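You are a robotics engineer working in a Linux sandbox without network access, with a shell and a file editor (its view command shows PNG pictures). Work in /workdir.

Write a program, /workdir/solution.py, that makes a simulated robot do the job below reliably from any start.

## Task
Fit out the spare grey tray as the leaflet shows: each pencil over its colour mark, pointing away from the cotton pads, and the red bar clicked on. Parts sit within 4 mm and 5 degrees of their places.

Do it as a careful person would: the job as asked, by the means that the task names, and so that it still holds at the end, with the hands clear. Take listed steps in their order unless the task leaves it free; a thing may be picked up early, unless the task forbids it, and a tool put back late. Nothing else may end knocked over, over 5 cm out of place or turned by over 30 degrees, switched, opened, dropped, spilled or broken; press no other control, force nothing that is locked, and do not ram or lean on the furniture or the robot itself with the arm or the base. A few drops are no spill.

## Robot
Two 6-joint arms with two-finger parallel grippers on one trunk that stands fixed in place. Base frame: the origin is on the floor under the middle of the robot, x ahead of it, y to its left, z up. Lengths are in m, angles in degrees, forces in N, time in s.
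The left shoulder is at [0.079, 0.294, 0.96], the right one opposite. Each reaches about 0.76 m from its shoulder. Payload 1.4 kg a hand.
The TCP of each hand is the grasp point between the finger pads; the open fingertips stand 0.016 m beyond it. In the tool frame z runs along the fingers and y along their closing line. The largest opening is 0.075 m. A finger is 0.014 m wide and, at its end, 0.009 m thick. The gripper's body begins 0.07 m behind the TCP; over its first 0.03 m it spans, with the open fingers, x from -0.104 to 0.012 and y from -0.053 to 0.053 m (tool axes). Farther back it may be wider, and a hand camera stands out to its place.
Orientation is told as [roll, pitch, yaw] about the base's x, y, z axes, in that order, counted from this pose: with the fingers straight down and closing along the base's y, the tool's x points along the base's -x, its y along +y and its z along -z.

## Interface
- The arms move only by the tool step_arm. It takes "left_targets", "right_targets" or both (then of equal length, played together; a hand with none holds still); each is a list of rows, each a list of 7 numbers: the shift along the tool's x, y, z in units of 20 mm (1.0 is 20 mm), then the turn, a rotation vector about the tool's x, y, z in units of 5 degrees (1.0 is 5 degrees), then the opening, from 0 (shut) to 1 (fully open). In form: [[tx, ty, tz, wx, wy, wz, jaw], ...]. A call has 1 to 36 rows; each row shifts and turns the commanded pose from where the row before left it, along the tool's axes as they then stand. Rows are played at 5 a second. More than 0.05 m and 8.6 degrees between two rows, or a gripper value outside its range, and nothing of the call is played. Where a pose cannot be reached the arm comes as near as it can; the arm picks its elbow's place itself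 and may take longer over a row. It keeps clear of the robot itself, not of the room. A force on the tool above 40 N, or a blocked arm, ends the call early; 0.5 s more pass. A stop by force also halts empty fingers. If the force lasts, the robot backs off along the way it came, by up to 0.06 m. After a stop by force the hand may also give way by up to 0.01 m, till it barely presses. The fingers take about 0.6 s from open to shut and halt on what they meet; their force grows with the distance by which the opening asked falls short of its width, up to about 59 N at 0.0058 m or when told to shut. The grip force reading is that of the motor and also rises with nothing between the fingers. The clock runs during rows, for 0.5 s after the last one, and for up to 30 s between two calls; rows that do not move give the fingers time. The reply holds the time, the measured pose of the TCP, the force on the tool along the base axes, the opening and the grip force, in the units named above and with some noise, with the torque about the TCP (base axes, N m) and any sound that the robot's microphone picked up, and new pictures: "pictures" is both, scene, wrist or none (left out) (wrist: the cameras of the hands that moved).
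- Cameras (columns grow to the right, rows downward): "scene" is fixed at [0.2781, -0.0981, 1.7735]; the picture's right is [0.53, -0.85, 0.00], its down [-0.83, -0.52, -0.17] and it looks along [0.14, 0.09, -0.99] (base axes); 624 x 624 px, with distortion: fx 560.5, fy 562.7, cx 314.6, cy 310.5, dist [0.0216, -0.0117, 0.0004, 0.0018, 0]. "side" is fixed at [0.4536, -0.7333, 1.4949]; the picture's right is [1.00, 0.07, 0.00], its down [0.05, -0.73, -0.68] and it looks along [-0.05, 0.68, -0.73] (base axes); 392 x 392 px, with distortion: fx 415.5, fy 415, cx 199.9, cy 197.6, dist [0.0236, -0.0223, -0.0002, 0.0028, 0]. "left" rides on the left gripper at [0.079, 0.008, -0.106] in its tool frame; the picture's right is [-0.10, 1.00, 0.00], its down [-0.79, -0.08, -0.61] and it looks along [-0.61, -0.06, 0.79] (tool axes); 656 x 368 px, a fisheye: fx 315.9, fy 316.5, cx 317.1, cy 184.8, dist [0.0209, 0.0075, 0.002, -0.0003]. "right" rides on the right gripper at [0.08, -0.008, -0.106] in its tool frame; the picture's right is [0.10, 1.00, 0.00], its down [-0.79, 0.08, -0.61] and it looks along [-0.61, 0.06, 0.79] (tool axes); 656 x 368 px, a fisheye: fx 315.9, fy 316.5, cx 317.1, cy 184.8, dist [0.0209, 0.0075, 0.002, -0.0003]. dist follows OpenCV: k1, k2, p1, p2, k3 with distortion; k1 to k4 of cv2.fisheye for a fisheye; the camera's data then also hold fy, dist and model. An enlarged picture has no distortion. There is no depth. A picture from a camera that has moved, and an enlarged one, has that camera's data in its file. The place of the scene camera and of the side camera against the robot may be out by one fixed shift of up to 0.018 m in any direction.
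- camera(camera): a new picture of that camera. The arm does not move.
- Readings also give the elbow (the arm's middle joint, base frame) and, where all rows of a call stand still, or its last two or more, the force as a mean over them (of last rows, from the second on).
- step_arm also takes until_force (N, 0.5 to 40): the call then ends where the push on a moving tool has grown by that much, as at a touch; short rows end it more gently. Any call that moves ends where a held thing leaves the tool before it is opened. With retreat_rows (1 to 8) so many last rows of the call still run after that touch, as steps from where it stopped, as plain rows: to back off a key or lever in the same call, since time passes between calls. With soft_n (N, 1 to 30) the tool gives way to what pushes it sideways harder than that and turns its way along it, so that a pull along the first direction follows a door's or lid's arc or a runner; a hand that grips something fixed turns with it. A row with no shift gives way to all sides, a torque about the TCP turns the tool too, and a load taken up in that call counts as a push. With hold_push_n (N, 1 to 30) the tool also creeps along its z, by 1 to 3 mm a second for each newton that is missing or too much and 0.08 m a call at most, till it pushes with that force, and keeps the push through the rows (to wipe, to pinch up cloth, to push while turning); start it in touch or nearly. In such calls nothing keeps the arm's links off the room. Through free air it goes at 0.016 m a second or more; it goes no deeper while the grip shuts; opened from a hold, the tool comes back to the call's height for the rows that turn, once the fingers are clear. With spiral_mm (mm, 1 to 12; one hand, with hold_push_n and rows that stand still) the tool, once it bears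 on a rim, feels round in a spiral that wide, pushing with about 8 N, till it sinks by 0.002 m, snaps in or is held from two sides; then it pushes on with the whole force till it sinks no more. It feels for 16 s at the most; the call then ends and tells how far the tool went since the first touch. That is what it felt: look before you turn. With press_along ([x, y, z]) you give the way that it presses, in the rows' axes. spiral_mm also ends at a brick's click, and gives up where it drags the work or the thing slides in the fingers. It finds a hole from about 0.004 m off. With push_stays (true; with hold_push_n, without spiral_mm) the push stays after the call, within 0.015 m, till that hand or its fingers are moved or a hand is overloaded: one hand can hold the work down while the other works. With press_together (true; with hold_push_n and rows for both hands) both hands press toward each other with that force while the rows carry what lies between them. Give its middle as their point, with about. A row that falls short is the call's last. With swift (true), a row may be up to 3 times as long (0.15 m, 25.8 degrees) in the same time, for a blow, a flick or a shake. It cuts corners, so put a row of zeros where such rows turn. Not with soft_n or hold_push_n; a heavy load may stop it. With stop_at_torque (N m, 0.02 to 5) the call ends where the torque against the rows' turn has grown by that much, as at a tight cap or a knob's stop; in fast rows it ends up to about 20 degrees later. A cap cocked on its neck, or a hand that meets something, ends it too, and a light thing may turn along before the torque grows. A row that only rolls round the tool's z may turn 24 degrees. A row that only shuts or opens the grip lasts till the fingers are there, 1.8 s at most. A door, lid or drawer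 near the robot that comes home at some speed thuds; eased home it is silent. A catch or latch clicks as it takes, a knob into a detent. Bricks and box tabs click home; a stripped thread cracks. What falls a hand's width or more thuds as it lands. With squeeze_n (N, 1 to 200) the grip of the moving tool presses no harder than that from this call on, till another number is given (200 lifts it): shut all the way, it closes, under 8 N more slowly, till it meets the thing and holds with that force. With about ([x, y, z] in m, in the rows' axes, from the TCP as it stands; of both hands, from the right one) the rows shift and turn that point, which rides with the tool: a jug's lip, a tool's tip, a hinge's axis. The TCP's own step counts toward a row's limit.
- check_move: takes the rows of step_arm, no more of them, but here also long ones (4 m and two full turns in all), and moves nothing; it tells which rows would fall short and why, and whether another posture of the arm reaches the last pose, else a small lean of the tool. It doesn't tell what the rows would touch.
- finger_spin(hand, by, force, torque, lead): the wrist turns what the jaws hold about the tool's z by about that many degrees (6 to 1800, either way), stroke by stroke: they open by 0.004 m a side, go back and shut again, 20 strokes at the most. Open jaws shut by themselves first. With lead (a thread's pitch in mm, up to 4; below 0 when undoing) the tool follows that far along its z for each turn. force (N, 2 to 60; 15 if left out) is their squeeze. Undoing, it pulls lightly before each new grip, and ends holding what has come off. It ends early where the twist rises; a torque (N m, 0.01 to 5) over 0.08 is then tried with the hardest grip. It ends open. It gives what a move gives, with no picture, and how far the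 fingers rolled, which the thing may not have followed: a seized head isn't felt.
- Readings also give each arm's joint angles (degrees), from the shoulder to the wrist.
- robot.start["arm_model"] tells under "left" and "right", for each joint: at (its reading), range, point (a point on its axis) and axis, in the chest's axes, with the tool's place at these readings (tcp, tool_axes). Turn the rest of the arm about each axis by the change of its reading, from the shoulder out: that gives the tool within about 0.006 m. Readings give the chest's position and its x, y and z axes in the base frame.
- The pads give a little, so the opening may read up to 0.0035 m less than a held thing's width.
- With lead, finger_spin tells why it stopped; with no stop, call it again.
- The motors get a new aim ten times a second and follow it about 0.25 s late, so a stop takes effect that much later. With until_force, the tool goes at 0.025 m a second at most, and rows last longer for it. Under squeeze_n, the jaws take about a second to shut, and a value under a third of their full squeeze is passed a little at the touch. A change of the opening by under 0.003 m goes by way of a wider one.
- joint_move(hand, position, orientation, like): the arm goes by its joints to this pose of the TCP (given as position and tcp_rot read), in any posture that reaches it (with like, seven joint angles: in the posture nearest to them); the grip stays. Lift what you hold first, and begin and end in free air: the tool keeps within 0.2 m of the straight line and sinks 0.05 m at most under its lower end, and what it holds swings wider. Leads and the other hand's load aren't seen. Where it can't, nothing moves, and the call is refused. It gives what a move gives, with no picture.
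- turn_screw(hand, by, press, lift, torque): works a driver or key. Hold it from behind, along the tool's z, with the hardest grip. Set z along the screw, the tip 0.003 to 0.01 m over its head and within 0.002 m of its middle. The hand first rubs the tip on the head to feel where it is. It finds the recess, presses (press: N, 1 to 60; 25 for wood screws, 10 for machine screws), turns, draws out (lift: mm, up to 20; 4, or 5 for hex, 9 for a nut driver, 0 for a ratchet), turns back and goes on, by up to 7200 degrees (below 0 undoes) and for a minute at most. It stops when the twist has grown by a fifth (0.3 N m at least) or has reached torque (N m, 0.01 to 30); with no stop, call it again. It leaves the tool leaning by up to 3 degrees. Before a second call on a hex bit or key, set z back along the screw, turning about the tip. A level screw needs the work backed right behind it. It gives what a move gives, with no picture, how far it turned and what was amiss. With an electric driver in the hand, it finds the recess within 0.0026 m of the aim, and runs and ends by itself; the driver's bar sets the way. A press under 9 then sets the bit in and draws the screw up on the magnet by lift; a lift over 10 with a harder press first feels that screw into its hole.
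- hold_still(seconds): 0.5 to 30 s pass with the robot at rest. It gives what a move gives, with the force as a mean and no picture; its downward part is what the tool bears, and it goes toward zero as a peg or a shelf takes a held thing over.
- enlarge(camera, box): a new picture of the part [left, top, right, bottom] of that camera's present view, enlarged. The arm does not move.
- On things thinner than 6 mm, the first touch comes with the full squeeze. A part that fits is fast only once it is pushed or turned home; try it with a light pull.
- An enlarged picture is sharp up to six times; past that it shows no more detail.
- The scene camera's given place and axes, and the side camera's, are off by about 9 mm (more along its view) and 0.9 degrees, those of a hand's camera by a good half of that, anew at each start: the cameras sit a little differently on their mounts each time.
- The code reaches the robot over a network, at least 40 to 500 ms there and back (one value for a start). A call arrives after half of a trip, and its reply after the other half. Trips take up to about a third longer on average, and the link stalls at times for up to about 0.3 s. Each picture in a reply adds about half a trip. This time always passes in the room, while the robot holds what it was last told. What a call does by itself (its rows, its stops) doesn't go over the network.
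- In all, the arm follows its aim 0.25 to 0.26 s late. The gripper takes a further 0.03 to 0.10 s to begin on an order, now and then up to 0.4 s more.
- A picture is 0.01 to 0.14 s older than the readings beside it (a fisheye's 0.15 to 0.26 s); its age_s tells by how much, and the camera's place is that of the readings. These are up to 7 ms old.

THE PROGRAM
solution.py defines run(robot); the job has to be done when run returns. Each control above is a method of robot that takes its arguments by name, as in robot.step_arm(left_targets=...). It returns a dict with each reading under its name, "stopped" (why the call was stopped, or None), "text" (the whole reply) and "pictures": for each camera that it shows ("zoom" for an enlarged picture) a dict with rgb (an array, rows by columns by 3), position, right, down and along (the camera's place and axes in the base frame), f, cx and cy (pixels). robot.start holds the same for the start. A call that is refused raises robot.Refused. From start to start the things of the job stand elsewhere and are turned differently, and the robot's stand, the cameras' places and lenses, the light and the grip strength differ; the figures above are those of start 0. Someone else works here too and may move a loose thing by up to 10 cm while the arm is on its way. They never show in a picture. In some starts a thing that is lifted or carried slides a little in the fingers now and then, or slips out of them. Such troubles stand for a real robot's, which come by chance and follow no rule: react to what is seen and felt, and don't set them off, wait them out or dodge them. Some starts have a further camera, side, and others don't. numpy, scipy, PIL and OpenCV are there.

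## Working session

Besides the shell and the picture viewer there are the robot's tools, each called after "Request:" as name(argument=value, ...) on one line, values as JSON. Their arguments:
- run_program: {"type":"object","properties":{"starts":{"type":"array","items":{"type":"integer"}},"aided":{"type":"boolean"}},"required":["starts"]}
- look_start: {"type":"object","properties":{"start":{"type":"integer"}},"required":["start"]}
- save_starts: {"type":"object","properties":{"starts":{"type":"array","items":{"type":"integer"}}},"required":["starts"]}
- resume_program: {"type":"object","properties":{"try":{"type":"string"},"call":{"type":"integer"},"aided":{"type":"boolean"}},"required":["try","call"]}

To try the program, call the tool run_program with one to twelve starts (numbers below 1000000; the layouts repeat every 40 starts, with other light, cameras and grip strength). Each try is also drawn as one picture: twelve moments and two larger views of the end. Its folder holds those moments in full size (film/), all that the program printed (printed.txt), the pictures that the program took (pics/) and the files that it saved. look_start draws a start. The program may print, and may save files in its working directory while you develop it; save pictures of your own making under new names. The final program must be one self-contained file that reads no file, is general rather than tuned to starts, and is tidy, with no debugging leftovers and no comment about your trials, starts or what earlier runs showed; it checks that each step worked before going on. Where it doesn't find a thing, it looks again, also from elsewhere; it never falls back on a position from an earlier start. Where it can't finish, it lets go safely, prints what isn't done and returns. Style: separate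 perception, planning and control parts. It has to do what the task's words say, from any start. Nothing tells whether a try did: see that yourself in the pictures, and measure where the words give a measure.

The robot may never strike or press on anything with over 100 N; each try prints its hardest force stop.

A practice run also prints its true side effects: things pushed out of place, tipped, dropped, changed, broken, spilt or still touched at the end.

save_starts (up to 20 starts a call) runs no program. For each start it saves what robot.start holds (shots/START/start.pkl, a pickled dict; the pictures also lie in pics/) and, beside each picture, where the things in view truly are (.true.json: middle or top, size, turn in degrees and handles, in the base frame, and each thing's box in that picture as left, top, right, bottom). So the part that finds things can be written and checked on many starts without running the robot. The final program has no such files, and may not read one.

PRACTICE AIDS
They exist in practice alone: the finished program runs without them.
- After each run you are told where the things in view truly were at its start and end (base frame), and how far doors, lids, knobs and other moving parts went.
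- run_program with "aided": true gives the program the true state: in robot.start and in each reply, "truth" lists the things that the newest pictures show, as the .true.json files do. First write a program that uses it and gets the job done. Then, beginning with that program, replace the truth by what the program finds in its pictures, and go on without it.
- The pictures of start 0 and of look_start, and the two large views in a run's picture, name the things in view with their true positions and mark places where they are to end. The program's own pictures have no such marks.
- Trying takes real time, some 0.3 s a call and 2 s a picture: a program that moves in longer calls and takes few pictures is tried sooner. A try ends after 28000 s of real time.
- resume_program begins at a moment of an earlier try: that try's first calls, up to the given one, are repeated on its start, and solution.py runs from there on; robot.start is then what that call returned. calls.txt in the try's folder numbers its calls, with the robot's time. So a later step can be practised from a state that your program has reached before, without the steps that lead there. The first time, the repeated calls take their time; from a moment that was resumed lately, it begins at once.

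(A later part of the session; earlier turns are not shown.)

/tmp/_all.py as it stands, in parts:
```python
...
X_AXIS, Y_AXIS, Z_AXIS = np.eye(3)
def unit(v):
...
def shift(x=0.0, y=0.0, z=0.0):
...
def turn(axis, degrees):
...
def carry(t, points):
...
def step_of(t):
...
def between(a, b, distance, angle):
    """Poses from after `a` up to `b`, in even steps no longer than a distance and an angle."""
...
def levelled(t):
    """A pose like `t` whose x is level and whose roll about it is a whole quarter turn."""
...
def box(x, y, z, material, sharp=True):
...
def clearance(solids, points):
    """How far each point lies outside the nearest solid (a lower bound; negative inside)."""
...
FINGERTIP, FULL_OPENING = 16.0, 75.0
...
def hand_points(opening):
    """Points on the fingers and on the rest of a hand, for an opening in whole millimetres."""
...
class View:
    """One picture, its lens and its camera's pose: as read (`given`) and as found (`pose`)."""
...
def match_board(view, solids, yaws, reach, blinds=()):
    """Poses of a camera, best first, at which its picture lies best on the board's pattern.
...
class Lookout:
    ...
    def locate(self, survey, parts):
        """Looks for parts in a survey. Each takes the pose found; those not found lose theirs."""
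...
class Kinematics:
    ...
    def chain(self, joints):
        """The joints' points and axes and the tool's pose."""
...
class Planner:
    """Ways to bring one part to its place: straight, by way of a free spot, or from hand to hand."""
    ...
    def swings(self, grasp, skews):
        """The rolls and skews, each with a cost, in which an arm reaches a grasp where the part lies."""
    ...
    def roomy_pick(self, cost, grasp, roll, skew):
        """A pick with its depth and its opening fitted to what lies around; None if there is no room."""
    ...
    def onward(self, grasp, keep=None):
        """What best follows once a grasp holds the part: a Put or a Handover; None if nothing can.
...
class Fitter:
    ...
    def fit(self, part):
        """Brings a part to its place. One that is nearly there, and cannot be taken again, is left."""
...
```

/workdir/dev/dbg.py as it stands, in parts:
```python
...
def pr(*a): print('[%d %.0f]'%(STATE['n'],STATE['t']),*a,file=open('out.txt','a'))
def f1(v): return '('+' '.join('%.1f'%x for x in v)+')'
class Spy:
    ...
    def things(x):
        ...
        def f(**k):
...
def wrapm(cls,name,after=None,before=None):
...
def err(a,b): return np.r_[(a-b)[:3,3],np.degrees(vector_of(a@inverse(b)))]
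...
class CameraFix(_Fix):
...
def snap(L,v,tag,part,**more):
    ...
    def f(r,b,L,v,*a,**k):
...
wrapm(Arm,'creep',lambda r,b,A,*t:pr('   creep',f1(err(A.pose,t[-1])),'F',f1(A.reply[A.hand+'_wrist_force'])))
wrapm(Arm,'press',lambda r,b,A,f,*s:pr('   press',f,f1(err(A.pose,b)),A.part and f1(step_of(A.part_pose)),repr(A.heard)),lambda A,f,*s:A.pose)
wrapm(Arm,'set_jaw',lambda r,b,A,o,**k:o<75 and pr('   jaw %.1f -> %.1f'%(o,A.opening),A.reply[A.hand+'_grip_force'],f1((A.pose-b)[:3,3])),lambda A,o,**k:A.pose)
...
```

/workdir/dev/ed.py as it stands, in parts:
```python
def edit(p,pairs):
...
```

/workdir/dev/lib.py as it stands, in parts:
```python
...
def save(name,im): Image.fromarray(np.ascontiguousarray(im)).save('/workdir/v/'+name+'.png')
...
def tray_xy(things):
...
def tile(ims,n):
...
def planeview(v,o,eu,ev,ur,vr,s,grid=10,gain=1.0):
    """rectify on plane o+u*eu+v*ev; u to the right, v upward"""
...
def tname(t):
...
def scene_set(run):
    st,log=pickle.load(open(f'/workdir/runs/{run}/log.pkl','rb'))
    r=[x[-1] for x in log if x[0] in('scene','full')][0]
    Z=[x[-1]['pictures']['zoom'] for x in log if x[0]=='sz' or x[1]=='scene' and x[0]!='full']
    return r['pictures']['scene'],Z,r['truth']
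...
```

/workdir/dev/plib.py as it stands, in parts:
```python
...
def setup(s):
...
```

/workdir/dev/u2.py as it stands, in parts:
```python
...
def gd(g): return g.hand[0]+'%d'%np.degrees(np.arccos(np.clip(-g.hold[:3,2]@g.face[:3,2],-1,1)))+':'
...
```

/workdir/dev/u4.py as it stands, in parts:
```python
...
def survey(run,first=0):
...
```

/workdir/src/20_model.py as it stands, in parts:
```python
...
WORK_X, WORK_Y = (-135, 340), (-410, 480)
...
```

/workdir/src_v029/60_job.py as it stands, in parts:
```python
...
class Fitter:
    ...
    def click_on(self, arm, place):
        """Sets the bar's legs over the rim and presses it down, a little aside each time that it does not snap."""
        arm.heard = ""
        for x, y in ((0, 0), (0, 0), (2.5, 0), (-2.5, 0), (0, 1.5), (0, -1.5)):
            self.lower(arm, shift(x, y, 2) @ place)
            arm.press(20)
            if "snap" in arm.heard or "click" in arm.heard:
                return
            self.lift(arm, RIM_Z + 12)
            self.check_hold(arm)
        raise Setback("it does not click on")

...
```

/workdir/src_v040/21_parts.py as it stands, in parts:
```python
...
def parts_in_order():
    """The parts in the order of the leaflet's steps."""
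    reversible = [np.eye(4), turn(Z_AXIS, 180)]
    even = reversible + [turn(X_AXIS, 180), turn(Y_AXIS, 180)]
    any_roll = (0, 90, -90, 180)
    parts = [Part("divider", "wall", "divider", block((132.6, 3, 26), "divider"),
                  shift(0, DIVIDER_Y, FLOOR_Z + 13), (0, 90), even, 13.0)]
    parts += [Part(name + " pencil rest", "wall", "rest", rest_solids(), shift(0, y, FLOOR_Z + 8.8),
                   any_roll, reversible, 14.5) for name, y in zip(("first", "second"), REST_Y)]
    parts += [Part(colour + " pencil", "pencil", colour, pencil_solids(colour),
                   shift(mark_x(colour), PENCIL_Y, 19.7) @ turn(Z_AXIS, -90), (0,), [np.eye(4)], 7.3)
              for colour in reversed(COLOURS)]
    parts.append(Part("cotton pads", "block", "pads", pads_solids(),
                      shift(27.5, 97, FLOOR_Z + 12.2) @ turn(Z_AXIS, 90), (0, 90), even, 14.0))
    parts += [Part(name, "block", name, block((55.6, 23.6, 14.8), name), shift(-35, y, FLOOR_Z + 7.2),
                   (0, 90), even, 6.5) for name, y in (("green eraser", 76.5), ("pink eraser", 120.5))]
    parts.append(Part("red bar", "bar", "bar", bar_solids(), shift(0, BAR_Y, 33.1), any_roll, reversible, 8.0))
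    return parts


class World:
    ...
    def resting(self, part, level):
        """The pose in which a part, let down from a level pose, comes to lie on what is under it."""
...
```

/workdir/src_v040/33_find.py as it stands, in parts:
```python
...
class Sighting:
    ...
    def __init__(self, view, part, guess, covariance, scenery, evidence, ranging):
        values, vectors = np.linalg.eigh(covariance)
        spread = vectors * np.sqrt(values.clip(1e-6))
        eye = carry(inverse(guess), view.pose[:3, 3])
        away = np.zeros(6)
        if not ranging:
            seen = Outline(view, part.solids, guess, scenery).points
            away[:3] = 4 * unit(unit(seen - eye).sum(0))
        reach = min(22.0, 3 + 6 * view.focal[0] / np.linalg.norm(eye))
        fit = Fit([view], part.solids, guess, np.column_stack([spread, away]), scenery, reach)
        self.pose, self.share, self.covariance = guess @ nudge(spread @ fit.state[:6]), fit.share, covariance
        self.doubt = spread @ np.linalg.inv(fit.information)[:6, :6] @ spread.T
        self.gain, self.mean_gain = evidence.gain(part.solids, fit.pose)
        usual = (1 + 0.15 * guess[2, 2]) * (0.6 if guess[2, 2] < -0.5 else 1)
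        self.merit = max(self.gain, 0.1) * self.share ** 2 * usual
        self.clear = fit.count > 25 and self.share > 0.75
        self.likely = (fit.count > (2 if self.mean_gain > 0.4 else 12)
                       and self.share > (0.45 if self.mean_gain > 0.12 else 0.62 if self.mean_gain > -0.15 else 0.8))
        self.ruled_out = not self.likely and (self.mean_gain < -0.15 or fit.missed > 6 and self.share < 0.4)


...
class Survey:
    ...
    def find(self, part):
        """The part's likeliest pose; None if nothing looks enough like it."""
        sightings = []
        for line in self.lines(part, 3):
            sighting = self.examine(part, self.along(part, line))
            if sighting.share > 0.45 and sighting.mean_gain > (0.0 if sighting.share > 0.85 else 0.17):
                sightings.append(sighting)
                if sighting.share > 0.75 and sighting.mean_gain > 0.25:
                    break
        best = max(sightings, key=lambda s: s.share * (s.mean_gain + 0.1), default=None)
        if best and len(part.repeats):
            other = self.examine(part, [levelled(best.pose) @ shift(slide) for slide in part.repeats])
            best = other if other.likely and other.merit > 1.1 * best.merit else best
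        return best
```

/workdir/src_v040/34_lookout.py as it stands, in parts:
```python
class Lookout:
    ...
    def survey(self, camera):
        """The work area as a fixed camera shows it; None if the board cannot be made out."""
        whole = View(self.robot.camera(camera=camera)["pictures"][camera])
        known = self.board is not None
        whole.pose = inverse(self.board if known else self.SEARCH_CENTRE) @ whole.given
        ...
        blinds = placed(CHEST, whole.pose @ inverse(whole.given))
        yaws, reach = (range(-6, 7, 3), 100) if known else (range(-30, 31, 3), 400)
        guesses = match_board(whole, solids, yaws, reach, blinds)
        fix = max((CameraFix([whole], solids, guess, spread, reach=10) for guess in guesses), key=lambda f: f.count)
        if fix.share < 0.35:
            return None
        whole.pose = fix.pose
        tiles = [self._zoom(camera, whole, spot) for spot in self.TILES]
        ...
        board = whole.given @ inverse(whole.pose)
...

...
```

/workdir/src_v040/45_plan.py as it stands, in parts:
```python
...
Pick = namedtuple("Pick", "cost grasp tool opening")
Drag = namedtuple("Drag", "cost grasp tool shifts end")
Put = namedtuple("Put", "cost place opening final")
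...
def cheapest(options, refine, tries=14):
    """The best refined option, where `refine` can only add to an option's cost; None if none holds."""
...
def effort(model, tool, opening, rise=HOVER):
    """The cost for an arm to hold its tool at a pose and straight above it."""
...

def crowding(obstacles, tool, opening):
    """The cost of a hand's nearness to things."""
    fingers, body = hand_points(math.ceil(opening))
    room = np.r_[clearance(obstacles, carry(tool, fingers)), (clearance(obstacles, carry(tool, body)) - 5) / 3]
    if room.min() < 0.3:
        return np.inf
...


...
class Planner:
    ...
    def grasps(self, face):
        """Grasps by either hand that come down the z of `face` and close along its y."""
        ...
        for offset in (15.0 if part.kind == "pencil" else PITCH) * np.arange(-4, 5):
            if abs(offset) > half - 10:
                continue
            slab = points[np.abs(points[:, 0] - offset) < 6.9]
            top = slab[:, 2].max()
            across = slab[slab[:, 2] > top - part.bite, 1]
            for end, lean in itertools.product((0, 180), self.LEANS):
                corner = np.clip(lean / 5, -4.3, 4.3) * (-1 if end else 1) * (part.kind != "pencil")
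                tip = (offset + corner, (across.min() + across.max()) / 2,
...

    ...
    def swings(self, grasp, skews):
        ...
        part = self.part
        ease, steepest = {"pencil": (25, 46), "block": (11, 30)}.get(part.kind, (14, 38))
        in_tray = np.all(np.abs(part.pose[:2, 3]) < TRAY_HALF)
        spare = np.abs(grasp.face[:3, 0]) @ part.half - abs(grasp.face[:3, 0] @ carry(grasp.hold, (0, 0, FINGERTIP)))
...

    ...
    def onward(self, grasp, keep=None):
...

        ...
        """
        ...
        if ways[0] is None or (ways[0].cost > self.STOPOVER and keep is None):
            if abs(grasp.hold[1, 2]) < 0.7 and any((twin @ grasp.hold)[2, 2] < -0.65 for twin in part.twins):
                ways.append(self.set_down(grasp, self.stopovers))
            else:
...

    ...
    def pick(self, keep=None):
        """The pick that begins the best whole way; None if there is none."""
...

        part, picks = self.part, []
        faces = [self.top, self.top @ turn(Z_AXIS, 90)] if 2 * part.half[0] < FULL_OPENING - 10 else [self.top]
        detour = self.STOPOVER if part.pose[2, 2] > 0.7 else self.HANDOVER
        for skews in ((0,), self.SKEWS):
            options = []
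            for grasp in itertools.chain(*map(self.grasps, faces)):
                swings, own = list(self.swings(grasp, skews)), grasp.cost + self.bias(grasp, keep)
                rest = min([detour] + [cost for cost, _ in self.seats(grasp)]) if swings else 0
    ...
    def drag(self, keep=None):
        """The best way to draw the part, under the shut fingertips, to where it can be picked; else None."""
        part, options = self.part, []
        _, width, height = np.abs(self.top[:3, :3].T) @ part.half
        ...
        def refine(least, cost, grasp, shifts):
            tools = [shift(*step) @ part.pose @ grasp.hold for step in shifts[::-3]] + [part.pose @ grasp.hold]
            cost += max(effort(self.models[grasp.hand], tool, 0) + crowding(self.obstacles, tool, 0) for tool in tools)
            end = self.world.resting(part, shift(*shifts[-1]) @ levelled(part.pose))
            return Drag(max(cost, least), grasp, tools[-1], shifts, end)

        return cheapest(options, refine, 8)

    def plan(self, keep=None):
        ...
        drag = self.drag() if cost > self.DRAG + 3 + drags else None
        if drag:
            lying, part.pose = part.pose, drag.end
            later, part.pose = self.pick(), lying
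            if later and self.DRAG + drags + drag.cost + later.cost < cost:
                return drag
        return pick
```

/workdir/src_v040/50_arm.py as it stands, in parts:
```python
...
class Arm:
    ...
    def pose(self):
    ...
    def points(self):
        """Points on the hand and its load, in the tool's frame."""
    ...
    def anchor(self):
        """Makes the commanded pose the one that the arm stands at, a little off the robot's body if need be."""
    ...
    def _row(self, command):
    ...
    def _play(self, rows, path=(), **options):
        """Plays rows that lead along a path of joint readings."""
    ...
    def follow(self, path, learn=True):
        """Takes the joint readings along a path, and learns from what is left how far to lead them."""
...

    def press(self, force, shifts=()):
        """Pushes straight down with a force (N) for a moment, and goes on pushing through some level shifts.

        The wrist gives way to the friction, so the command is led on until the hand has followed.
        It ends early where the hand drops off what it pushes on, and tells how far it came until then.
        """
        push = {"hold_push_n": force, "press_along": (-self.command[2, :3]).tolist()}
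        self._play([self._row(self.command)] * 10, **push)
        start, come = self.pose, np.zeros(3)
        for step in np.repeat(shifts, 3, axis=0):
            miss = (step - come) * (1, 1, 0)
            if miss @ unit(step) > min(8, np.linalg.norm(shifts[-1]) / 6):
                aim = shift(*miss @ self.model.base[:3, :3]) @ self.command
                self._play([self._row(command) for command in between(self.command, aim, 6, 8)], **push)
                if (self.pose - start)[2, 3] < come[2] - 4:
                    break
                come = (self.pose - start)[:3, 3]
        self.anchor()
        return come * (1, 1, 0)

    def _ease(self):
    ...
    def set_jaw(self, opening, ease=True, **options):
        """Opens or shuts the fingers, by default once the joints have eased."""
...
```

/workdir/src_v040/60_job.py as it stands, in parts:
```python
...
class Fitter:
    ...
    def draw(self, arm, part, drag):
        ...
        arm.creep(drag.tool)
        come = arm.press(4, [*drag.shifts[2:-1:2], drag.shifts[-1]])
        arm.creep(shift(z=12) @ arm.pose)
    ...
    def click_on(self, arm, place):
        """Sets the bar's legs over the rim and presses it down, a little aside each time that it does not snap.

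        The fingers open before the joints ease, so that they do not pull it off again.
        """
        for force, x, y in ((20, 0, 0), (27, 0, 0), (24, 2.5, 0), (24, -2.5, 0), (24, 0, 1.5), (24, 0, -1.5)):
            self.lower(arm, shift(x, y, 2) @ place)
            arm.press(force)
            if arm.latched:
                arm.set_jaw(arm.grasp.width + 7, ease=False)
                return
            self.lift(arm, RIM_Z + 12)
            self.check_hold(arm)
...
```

```bash
cd /workdir && cat > /tmp/e1.py <<'EOF'
exec(open('dev/ed.py').read())
edit('src/45_plan.py',[
('''def crowding(obstacles, tool, opening):
    """The cost of a hand's nearness to things."""
    fingers, body = hand_points(math.ceil(opening))
    room = np.r_[clearance(obstacles, carry(tool, fingers)), (clearance(obstacles, carry(tool, body)) - 5) / 3]
''','''def crowding(obstacles, tool, opening, sway=5):
    """The cost of a hand's nearness to things, when its body may be off by `sway`."""
    fingers, body = hand_points(math.ceil(opening))
    room = np.r_[clearance(obstacles, carry(tool, fingers)), (clearance(obstacles, carry(tool, body)) - sway) / 3]
'''),
('''            if abs(offset) > half - 10:
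                continue
            slab = points[np.abs(points[:, 0] - offset) < 6.9]
            top = slab[:, 2].max()
            across = slab[slab[:, 2] > top - part.bite, 1]
            for end, lean in itertools.product((0, 180), self.LEANS):
''','''            if offset and abs(offset) > half - 10:
                continue
            slab = points[np.abs(points[:, 0] - offset) < 7.1]
            top = slab[:, 2].max()
            across = slab[slab[:, 2] > top - part.bite, 1]
            for end, lean in itertools.product((0, 180), self.LEANS if np.ptp(across) < FULL_OPENING - 10 else ()):
'''),
('''        ease, steepest = {"pencil": (25, 46), "block": (11, 30)}.get(part.kind, (14, 38))
''','''        ease, steepest = {"pencil": (25, 46), "block": (11, 30), "wall": (14, 38), "bar": (14, 21)}[part.kind]
'''),
('''            if abs(grasp.hold[1, 2]) < 0.7 and any((twin @ grasp.hold)[2, 2] < -0.65 for twin in part.twins):
''','''            if any((twin @ grasp.hold)[2, 2] < -0.65 for twin in part.twins):
'''),
('''        faces = [self.top, self.top @ turn(Z_AXIS, 90)] if 2 * part.half[0] < FULL_OPENING - 10 else [self.top]
''',''),
('''            for grasp in itertools.chain(*map(self.grasps, faces)):
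''','''            for grasp in itertools.chain(self.grasps(self.top), self.grasps(self.top @ turn(Z_AXIS, 90))):
'''),
('''        """The best way to draw the part, under the shut fingertips, to where it can be picked; else None."""
''','''        """The best way to draw the part, under the shut fingertips, toward where it can be picked; else None."""
'''),
('''            tools = [shift(*step) @ part.pose @ grasp.hold for step in shifts[::-3]] + [part.pose @ grasp.hold]
            cost += max(effort(self.models[grasp.hand], tool, 0) + crowding(self.obstacles, tool, 0) for tool in tools)
            end = self.world.resting(part, shift(*shifts[-1]) @ levelled(part.pose))
            return Drag(max(cost, least), grasp, tools[-1], shifts, end)

        return cheapest(options, refine, 8)
''','''            model, tool, worst, ends = self.models[grasp.hand], part.pose @ grasp.hold, 0.0, []
            for k in [*range(0, len(shifts) - 1, 3), len(shifts) - 1]:
                there = shift(*shifts[k]) @ tool
                worst = max(worst, effort(model, there, 0) + crowding(self.obstacles, there, 0, sway=20))
                if worst == np.inf:
                    break
                ends += [(max(cost + worst + (len(shifts) - 1 - k) / 5, least), k + 1)] * (k > 0)
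            cost, count = min(ends, default=(np.inf, 0))
            return Drag(cost, grasp, tool, shifts[:count])

        return cheapest(options, refine, 40)
'''),
('''Drag = namedtuple("Drag", "cost grasp tool shifts end")''','''Drag = namedtuple("Drag", "cost grasp tool shifts")'''),
('''        if drag:
            lying, part.pose = part.pose, drag.end
            later, part.pose = self.pick(), lying
            if later and self.DRAG + drags + drag.cost + later.cost < cost:
                return drag
        return pick
''','''        if drag and pick:
            lying, part.pose = part.pose, self.world.resting(part, shift(*drag.shifts[-1]) @ levelled(part.pose))
            later, part.pose = self.pick(), lying
            if later and self.DRAG + drags + drag.cost + later.cost < cost:
                return drag
        return pick or drag
'''),
])
edit('src/21_parts.py',[('(0, 90), even, 13.0)]','(0, 90), even, 11.5)]')])
edit('src/50_arm.py',[
('''    def press(self, force, shifts=()):
        """Pushes straight down with a force (N) for a moment, and goes on pushing through some level shifts.

        The wrist gives way to the friction, so the command is led on until the hand has followed.
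        It ends early where the hand drops off what it pushes on, and tells how far it came until then.
        """
        push = {"hold_push_n": force, "press_along": (-self.command[2, :3]).tolist()}
        self._play([self._row(self.command)] * 10, **push)
        start, come = self.pose, np.zeros(3)
        for step in np.repeat(shifts, 3, axis=0):
            miss = (step - come) * (1, 1, 0)
            if miss @ unit(step) > min(8, np.linalg.norm(shifts[-1]) / 6):
                aim = shift(*miss @ self.model.base[:3, :3]) @ self.command
                self._play([self._row(command) for command in between(self.command, aim, 6, 8)], **push)
                if (self.pose - start)[2, 3] < come[2] - 4:
                    break
                come = (self.pose - start)[:3, 3]
        self.anchor()
        return come * (1, 1, 0)
''','''    def _push(self, force, commands):
        """Goes through some commands while pushing straight down with a force (N). An `anchor` has to follow."""
        down = (-self.command[2, :3]).tolist()
        self._play([self._row(command) for command in commands], hold_push_n=force, press_along=down)

    def click(self, force):
        """Presses the held part down with a force (N), and tells whether it has latched.

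        If so, the fingers open while they still bear on it, so that they do not pull it off again.
        """
        self._push(force, [self.command] * 10)
        latched = self.latched
        if latched:
            self._push(5, [self.command] * 5)
            self.set_jaw(self.grasp.width + 7, ease=False)
        self.anchor()
        return latched

    def drag(self, force, shifts):
        """Pushes straight down with a force (N) through some level shifts, and tells how far it has come.

        The wrist gives way to the push and the friction, so the command is led on until the hand has followed.
        It ends early where the hand drops off what it pushes on.
        """
        attitude = self.pose[:3, :3]
        self._push(force, [self.command] * 10)
        start, come = self.pose, np.zeros(3)
        for step in np.repeat(shifts, 3, axis=0):
            miss = (step - come) * (1, 1, 0)
            if miss @ unit(step) > min(8, np.linalg.norm(shifts[-1]) / 6):
                aim = shift(*miss @ self.model.base[:3, :3]) @ self.command @ pose(self.pose[:3, :3].T @ attitude)
                self._push(force, between(self.command, aim, 6, 1.5))
                if (self.pose - start)[2, 3] < come[2] - 4:
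                    break
                come = (self.pose - start)[:3, 3]
        self.anchor()
        return come * (1, 1, 0)
''')])
edit('src/60_job.py',[
('come = arm.press(4, [','come = arm.drag(4, ['),
('''        """Sets the bar's legs over the rim and presses it down, a little aside each time that it does not snap.

        The fingers open before the joints ease, so that they do not pull it off again.
        """
''','''        """Sets the bar's legs over the rim and presses it down, a little aside each time that it does not snap."""
'''),
('''            arm.press(force)
            if arm.latched:
                arm.set_jaw(arm.grasp.width + 7, ease=False)
                return
''','''            if arm.click(force):
                return
''')])
edit('src/34_lookout.py',[
('''        yaws, reach = (range(-6, 7, 3), 100) if known else (range(-30, 31, 3), 400)
        guesses = match_board(whole, solids, yaws, reach, blinds)
        fix = max((CameraFix([whole], solids, guess, spread, reach=10) for guess in guesses), key=lambda f: f.count)
        if fix.share < 0.35:
            return None
''','''        believed = whole.pose
        for yaw, reach in [(6, 100)] * known + [(30, 400)]:
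            whole.pose = believed
            guesses = match_board(whole, solids, range(-yaw, yaw + 1, 3), reach, blinds)
            fix = max((CameraFix([whole], solids, guess, spread, reach=10) for guess in guesses), key=lambda f: f.count)
            if fix.share > 0.35:
                break
        else:
            return None
''')])
edit('dev/dbg.py',[
("wrapm(Arm,'press',lambda r,b,A,f,*s:pr('   press',f,f1(err(A.pose,b)),A.part and f1(step_of(A.part_pose)),repr(A.heard)),lambda A,f,*s:A.pose)",
 "for _n in ('click','drag'): wrapm(Arm,_n,lambda r,b,A,f,*s:pr('   press',f,f1(err(A.pose,b)),A.part and f1(step_of(A.part_pose)),repr(A.heard)),lambda A,f,*s:A.pose)")])
EOF
python /tmp/e1.py; cat /tmp/bash_jobs.1000/ab887c522fb6/rc /tmp/bash_jobs.1000/ab887c522fb6/stdout; grep -h '^R' /tmp/u6a.txt /tmp/u6b.txt | wc -l
```

```text
112
cat: /tmp/bash_jobs.1000/ab887c522fb6/rc: No such file or directory
```

```bash
cd /workdir && sed -i 's/offset) < 7.1\]/offset) < 6.9]/' src/45_plan.py && grep -h '^R' /tmp/u6a.txt /tmp/u6b.txt | grep -v ok; echo TRUE; grep -h '^C' /tmp/u6a.txt /tmp/u6b.txt | awk '$5=="T"' | sort -k13,13n | head -14; echo; grep -h '^C' /tmp/u6a.txt /tmp/u6b.txt | awk '$5=="T"' | sort -k15,15n | head -8;  grep -h '^C' /tmp/u6a.txt /tmp/u6b.txt | awk '$5=="T"' | sort -k11,11n | head -8; echo FALSE;  grep -h '^C' /tmp/u6a.txt /tmp/u6b.txt | awk '$5=="F" && $11>0.45 && $15>0' | sort -k15,15nr | head -40
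```

```text
R 038s46 rest WRONG 288
R 038s48 rest WRONG 16
R 038s57 rest WRONG 274
R 040s85 rest WRONG 15
R 040s85 rest WRONG 317
R 040s88 pads NONE
R 040s88 rest WRONG 520
TRUE
C 040s88 pads 0 T e9 (-52 -312 11) sh 0.18 n 14 g 0.34 wall inf
C 040s82 green 0 T e0 (34 -195 7) sh 0.89 n 39 g 0.85 wall 14.1
C 038s46 rest 0 T e1 (281 274 5) sh 0.60 n 40 g 0.65 wall inf
C 038s46 rest 0 T e1 (281 274 5) sh 0.60 n 40 g 0.65 wall inf
C 038s52 pink_ 0 T e1 (267 -68 4) sh 0.95 n 41 g 0.92 wall inf
C 038s46 green 0 T e1 (81 -210 7) sh 0.95 n 42 g 0.88 wall 28.6
C 038s65 pink_ 0 T e0 (30 -274 7) sh 0.70 n 42 g 0.90 wall inf
C 040s106 rest 0 T e0 (263 139 1) sh 1.00 n 42 g 0.46 wall inf
C 040s106 green 0 T e0 (182 -245 7) sh 1.00 n 47 g 0.79 wall inf
C 038s48 pads 0 T e0 (-61 -313 11) sh 0.72 n 48 g 0.47 wall inf
C 038s49 pink_ 0 T e1 (157 -164 7) sh 0.86 n 48 g 0.94 wall inf
C 040s100 green 0 T e1 (232 -168 7) sh 1.00 n 48 g 0.84 wall inf
C 040s106 pink_ 0 T e0 (157 -172 7) sh 0.98 n 48 g 0.87 wall inf
C 038s41 rest 0 T e7 (206 16 9) sh 0.69 n 49 g 0.31 wall inf

C 040s100 pads 0 T e1 (116 -324 10) sh 0.69 n 66 g 0.22 wall inf
C 038s41 rest 0 T e7 (206 16 9) sh 0.69 n 49 g 0.31 wall inf
C 038s41 rest 0 T e7 (206 16 9) sh 0.69 n 49 g 0.31 wall inf
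C 040s88 rest 1 T e0 (236 -173 9) sh 1.00 n 80 g 0.31 wall inf
C 040s88 rest 2 T e0 (236 -173 9) sh 1.00 n 80 g 0.31 wall inf
C 038s48 rest 0 T e0 (236 -173 9) sh 1.00 n 58 g 0.32 wall inf
C 038s48 rest 1 T e0 (236 -173 9) sh 1.00 n 58 g 0.32 wall inf
C 040s90 rest 0 T e0 (181 -218 9) sh 1.00 n 66 g 0.33 wall inf
C 040s88 pads 0 T e9 (-52 -312 11) sh 0.18 n 14 g 0.34 wall inf
C 040s108 pads 0 T e1 (168 -199 12) sh 0.51 n 51 g 0.76 wall inf
C 038s46 rest 0 T e1 (281 274 5) sh 0.60 n 40 g 0.65 wall inf
C 038s46 rest 0 T e1 (281 274 5) sh 0.60 n 40 g 0.65 wall inf
C 038s44 pads 0 T e1 (48 -316 8) sh 0.61 n 81 g 0.74 wall inf
C 040s85 pads 0 T e1 (-55 -259 12) sh 0.64 n 67 g 0.83 wall inf
C 038s54 bar 0 T e4 (281 -108 3) sh 0.66 n 81 g 0.62 wall inf
C 040s82 pads 0 T e1 (182 -279 12) sh 0.68 n 75 g 0.80 wall inf
FALSE
C 038s65 rest 1 F e432 (-131 109 -5) sh 1.00 n 1 g 0.46 wall inf
C 038s65 rest 2 F e432 (-131 109 -5) sh 1.00 n 1 g 0.46 wall inf
C 038s46 rest 1 F e288 (-128 -1 -5) sh 1.00 n 4 g 0.41 wall inf
C 038s57 rest 0 F e420 (332 285 1) sh 0.73 n 38 g 0.39 wall inf
C 038s57 rest 0 F e420 (332 285 1) sh 0.73 n 38 g 0.39 wall inf
C 040s88 rest 0 F e520 (-65 421 -0) sh 0.92 n 11 g 0.37 wall inf
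C 040s88 rest 1 F e520 (-65 421 -0) sh 0.92 n 11 g 0.37 wall inf
C 038s57 rest 1 F e274 (-129 -15 -5) sh 1.00 n 37 g 0.33 wall inf
C 040s85 rest 0 F e317 (-129 25 -5) sh 1.00 n 63 g 0.26 wall inf
C 040s85 rest 1 F e317 (-129 25 -5) sh 1.00 n 63 g 0.26 wall inf
C 038s57 rest 2 F e263 (341 79 -5) sh 0.80 n 33 g 0.24 wall inf
C 038s46 rest 2 F e308 (-128 64 1) sh 1.00 n 18 g 0.15 wall inf
C 040s85 rest 2 F e325 (-144 -37 1) sh 1.00 n 3 g 0.14 wall inf
C 040s108 rest 2 F e77 (316 58 5) sh 0.60 n 27 g 0.04 wall inf
C 038s51 rest 1 F e196 (66 -85 24) sh 0.88 n 30 g 0.01 wall -1.0
```

```bash
cd /workdir && kill -- -$(cat /tmp/bash_jobs.1000/ab887c522fb6/pid); grep -h '038s57 rest' /tmp/u6a.txt; grep located runs/038_start57/out.txt; grep -h '040s85 rest' /tmp/u6a.txt; grep -h '040s93 rest' /tmp/u6a.txt; python dev/u4.py 038s57 040s85; grep -n "WORK_X\|-120\|-1[01][05], 345" src_v040/20_model.py src/*.py
```

```text
C 038s57 rest 0 F e420 (332 285 1) sh 0.73 n 38 g 0.39 wall inf
C 038s57 rest 1 F e274 (-129 -15 -5) sh 1.00 n 37 g 0.33 wall inf
C 038s57 rest 2 T e0 (85 -224 9) sh 1.00 n 190 g 0.57 wall inf
R 038s57 rest WRONG 274
C 038s57 rest 0 F e420 (332 285 1) sh 0.73 n 38 g 0.39 wall inf
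C 038s57 rest 1 T e0 (136 -86 9) sh 1.00 n 84 g 0.39 wall inf
C 038s57 rest 2 F e263 (341 79 -5) sh 0.80 n 33 g 0.24 wall inf
R 038s57 rest ok
[11 12]   located first pencil rest (84.8 -223.9 8.9 -0.0 0.4 174.5) False
[11 12]   located second pencil rest (135.9 -86.1 8.8 0.1 -0.1 89.3) False
[11 12]   located cotton pads (-21.5 -342.3 8.8 3.9 -4.3 66.9) False
[11 12]   located green eraser (184.6 -145.9 7.3 -0.4 -0.6 99.5) False
[11 12]   located pink eraser (60.1 -320.2 4.3 6.3 -10.9 118.1) False
[11 12]   located red bar (262.0 -92.1 3.4 0.4 0.1 88.9) False
C 040s85 rest 0 T e2 (305 186 -1) sh 1.00 n 63 g 0.75 wall inf
C 040s85 rest 1 F e317 (-129 25 -5) sh 1.00 n 63 g 0.26 wall inf
C 040s85 rest 2 T e0 (181 -41 9) sh 1.00 n 162 g 0.54 wall inf
R 040s85 rest WRONG 15
C 040s85 rest 0 F e317 (-129 25 -5) sh 1.00 n 63 g 0.26 wall inf
C 040s85 rest 1 T e0 (181 -41 9) sh 1.00 n 162 g 0.54 wall inf
C 040s85 rest 2 F e325 (-144 -37 1) sh 1.00 n 3 g 0.14 wall inf
R 040s85 rest WRONG 317
038s57 [323.82 -87.41 742.36  -0.21  -0.43   1.11]
040s85 [ 363.75 -108.43  736.96   -0.65   -0.36    0.43]
src_v040/20_model.py:26:WORK_X, WORK_Y = (-115, 340), (-410, 480)
src_v040/20_model.py:62:              box((-105, 345), (-400, 600), (-40, TABLE_Z), "table", False)]
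src/20_model.py:26:WORK_X, WORK_Y = (-135, 340), (-410, 480)
src/20_model.py:62:              box((-120, 345), (-400, 600), (-40, TABLE_Z), "table", False)]
src/33_find.py:175:        self.xs, self.ys = np.arange(*WORK_X, self.CELL), np.arange(*WORK_Y, self.CELL)
```

View /workdir/v/a.png

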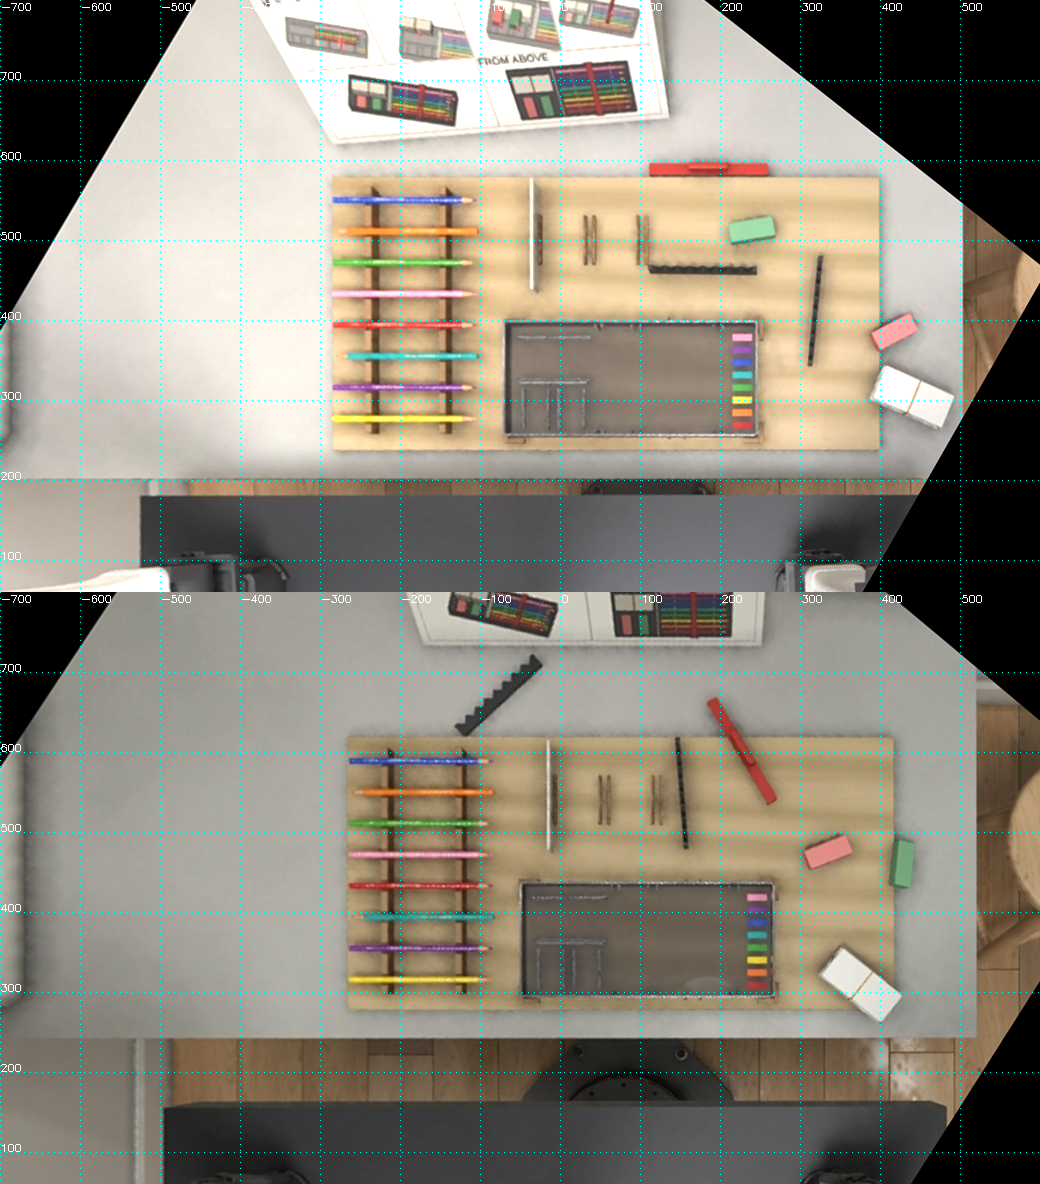

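```bash
cd /workdir && cat > /tmp/l.py <<'EOF'
exec(open('/workdir/dev/lib.py').read())
for s in range(30):
    d,T=start(s); O=np.r_[tray_xy(T),748]
    if s==0: print(sorted({t['name'] for t in T}))
    for t in T:
        if 'leaf' in t['name'] and 'pencil' not in t['name'] or 'sheet' in t['name'] or 'card' in t['name']:
            print(s,O[:2].round(),t['name'],(np.array(t['centre'])*1000-O).round(),t.get('size'),t.get('yaw'),t.get('tilt'),t.get('foot_top_z'))
EOF
python /tmp/l.py
```

```text
['banded cotton pad bundle', 'blush studio pencil', 'carmine studio pencil', 'clip bar', 'cobalt studio pencil', 'green block eraser', 'leaf studio pencil', 'lemon studio pencil', 'pencil project board', 'pencil rest', 'pink block eraser', 'plum studio pencil', 'tangerine studio pencil', 'tray divider', 'turquoise studio pencil']
```

```bash
cd /workdir && cat > /tmp/l.py <<'EOF'
exec(open('/workdir/dev/lib.py').read())
ims=[]
for s in range(30):
    d,T=start(s); O=np.r_[tray_xy(T),748]; v=View(d['pictures']['scene'])
    im=planeview(v,(O[0],O[1],740),(0,-1,0),(1,0,0),(-500,420),(200,480),0.5,grid=100,gain=1.0)
    cv2.putText(im,str(s),(200,135),0,.6,(255,0,0),2); ims.append(im)
save('a',tile(ims,3))
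EOF
python /tmp/l.py
```

```text
(no output)
```

View /workdir/v/a.png

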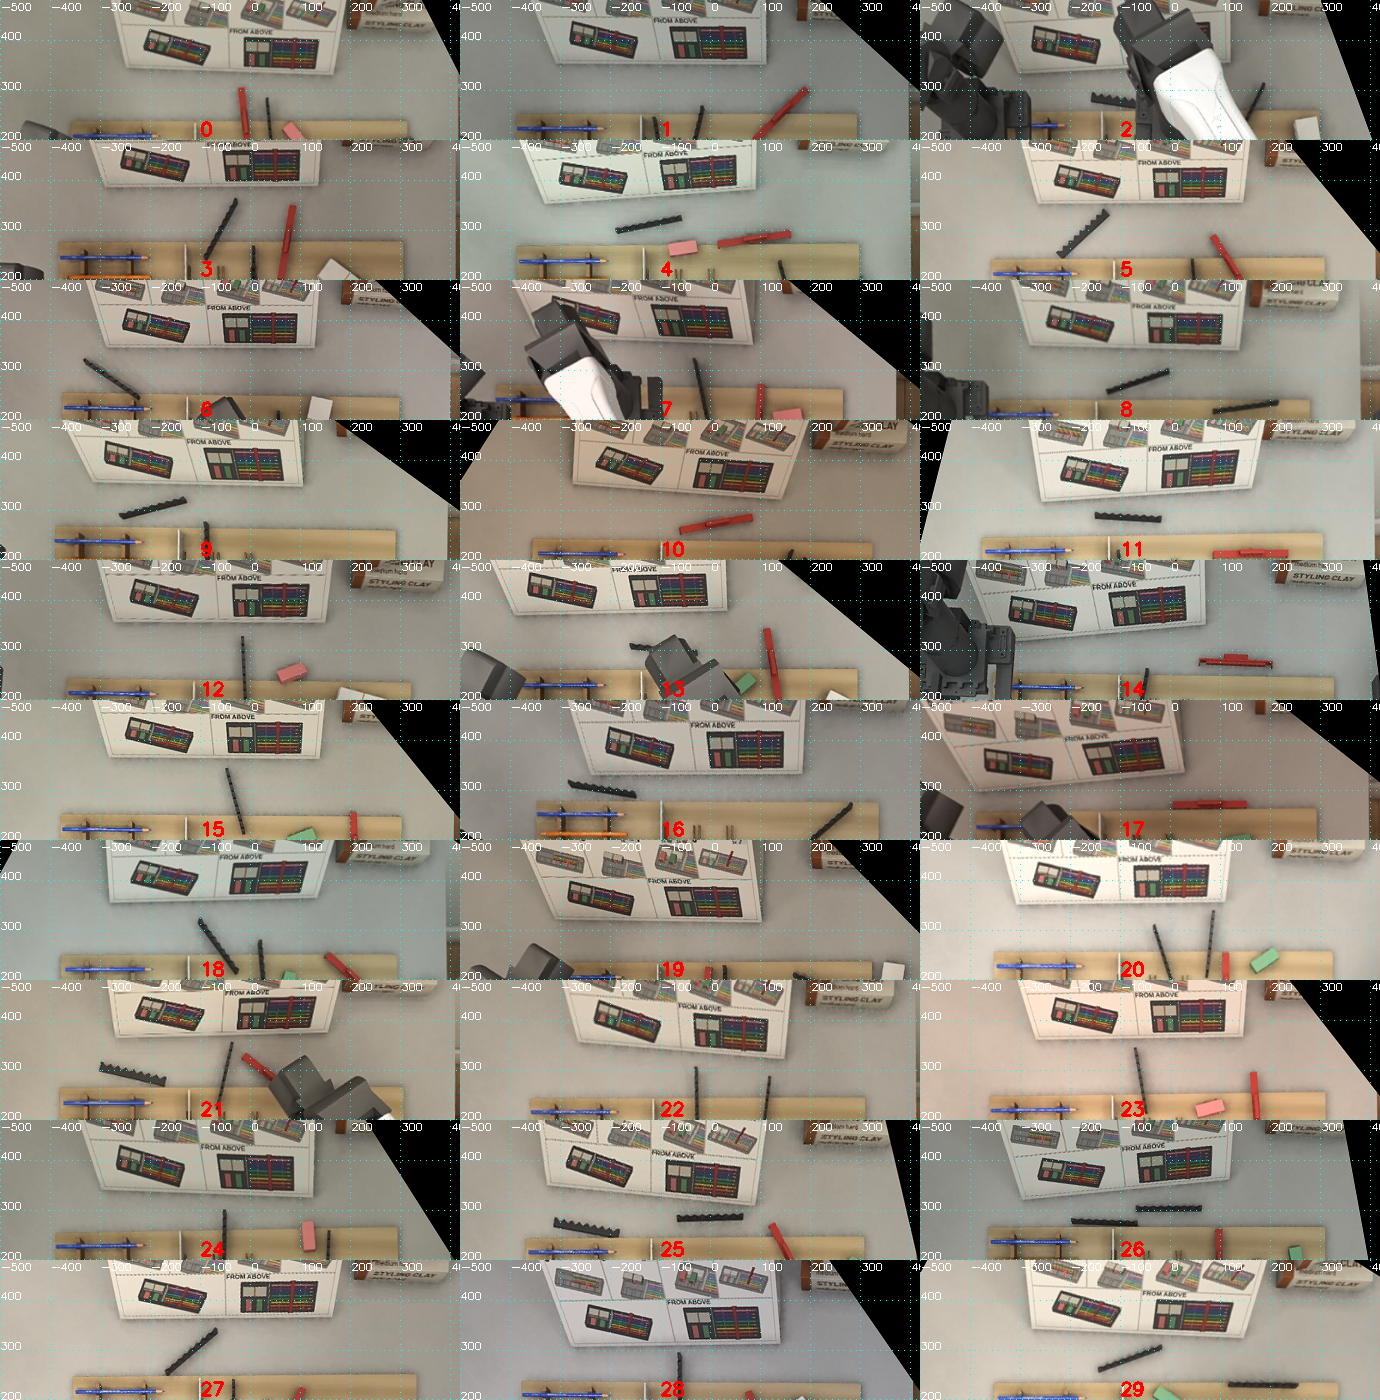

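```bash
cd /workdir && cat > /tmp/e2.py <<'EOF'
exec(open('dev/ed.py').read())
edit('src/20_model.py',[('WORK_X, WORK_Y = (-135, 340), (-410, 480)','WORK_X, WORK_Y = (-120, 345), (-410, 480)'),
('box((-120, 345), (-400, 600)','box(WORK_X, (-400, 600)')])
edit('src/33_find.py',[
('''        self.clear = fit.count > 25 and self.share > 0.75
''','''        self.support = self.share * (self.mean_gain + 0.1) * min(fit.count / 45, 1)
        self.clear = fit.count > 25 and self.share > 0.75
'''),
('''            if sighting.share > 0.45 and sighting.mean_gain > (0.0 if sighting.share > 0.85 else 0.17):
                sightings.append(sighting)
                if sighting.share > 0.75 and sighting.mean_gain > 0.25:
                    break
        best = max(sightings, key=lambda s: s.share * (s.mean_gain + 0.1), default=None)
''','''            on_table = sighting.pose[0, 3] > WORK_X[0]
            if on_table and sighting.share > 0.45 and sighting.mean_gain > (0.0 if sighting.share > 0.85 else 0.17):
                sightings.append(sighting)
                if sighting.support > 0.45:
                    break
        best = max(sightings, key=lambda s: s.support, default=None)
''')])
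EOF
python /tmp/e2.py
cat > dev/u7.py <<'EOF'
exec(open('/workdir/dev/u4.py').read().split("if __name__")[0])
for run in sys.argv[1:]:
    W,L,S=survey(run); n=int(run.split('s')[1])%40
    d,T=start(n); O=np.r_[tray_xy(T),748]; txt=[]
    parts=[p for p in W.parts if p.kind!='pencil' or 1]
    L.locate(S,parts)
    for p in parts:
        tr=[(np.array(t['centre'])*1000-O,t['tilt']) for t in T if tname(t)==p.material]
        if p.pose is None: txt.append(p.name+' NONE'); continue
        e,tilt=min((np.linalg.norm((t-p.pose[:3,3])[:2]),k) for t,k in tr)
        mine=np.degrees(np.arccos(abs(p.pose[2,2])))
        if e>6 or p.kind!='pencil' and abs(mine-tilt)>30: txt.append('%s e%.0f tilt %.0f/%.0f'%(p.name,e,mine,tilt))
    print(run,txt,flush=True)
EOF
export OMP_NUM_THREADS=1 OPENBLAS_NUM_THREADS=1
time (python dev/u7.py 040s85 040s93 040s88 038s57 038s46 038s65 038s51 > /tmp/u7a.txt 2>&1 & python dev/u2.py 10 25 26 13 2 29 > /tmp/u2a.txt 2>&1; wait); cat /tmp/u7a.txt /tmp/u2a.txt
```

```text
040s85 ['second pencil rest e15 tilt 90/90']
040s93 []
040s88 ['cotton pads NONE']
038s57 []
038s46 []
038s65 []
038s51 []
10 [406. -45.] fi(181,-218,8|59)r10:1r-7w6z-5 se(168,-123,8|165)r10:1w6z-5 re(288,7,3|101)r46:15r21k-30w8z6 8s
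25 [406. -95.] fi(293,4,0|91)r0:14r38w6z1 se(276,252,0|73)D4(-170,200)l32:l0:16w18z-3H re(211,-151,10|26)r19:2r7w8z5 50s
26 [406. -95.] fi(263,139,0|88)l36:23r21k15w6z9Sr10:1w6z-5 se(290,10,0|90)r27:13r-30w6z1 re(173,-90,11|0)r19:2w8z5 28s
13 [306. -95.] fi(-112,37,0|93)r10:12r-30w6z1 se(293,79,0|84)r10:6r-21k15w6z-0 re(261,-135,8|8)r10:7w14z-8Sr0:2w8z3 44s
2 [256. -95.] fi(240,-163,8|153)r0:6w6z-6 se(274,81,0|76)l10:20r7w18z-1H re(169,-36,11|172)r19:3r-13w8z5 42s
29 [406. -45.] fi(246,-154,8|89)r10:5r-21w6z-3 se(301,105,0|110)l27:13r30w6z1 re(135,-111,11|104)r10:1w8z4 10s
real	3m6.558s
user	5m19.764s
sys	0m2.307s
```

```bash
cd /workdir && cat > /tmp/b.py <<'EOF'
exec(open('/workdir/dev/u2.py').read().split("if __name__")[0])
for s in map(int,sys.argv[1:]):
    W,M,O=setup(s)
    for p in W.parts[:-1]: p.pose=p.goal
    p=W.parts[-1]; P=Planner(W,M,p)
    for g in P.grasps(P.top@turn(Z_AXIS,90)):
        for c,roll,skew in P.swings(g,(0,)+P.SKEWS):
            k=P.roomy_pick(g.cost+c,g,roll,skew)
            o=k and k.cost<np.inf and P.onward(k.grasp)
            print(gd(g),'g%.1f'%g.cost,'sw%.1f'%c,roll,skew,k and '%.1f open %.0f'%(k.cost,k.opening),o and (type(o).__name__,'%.1f'%o.cost))
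EOF
python /tmp/b.py 10
```

```text
r46: g5.3 sw31.1 13 0 inf open 66 False
r46: g5.3 sw4.8 21 0 inf open 67 False
```

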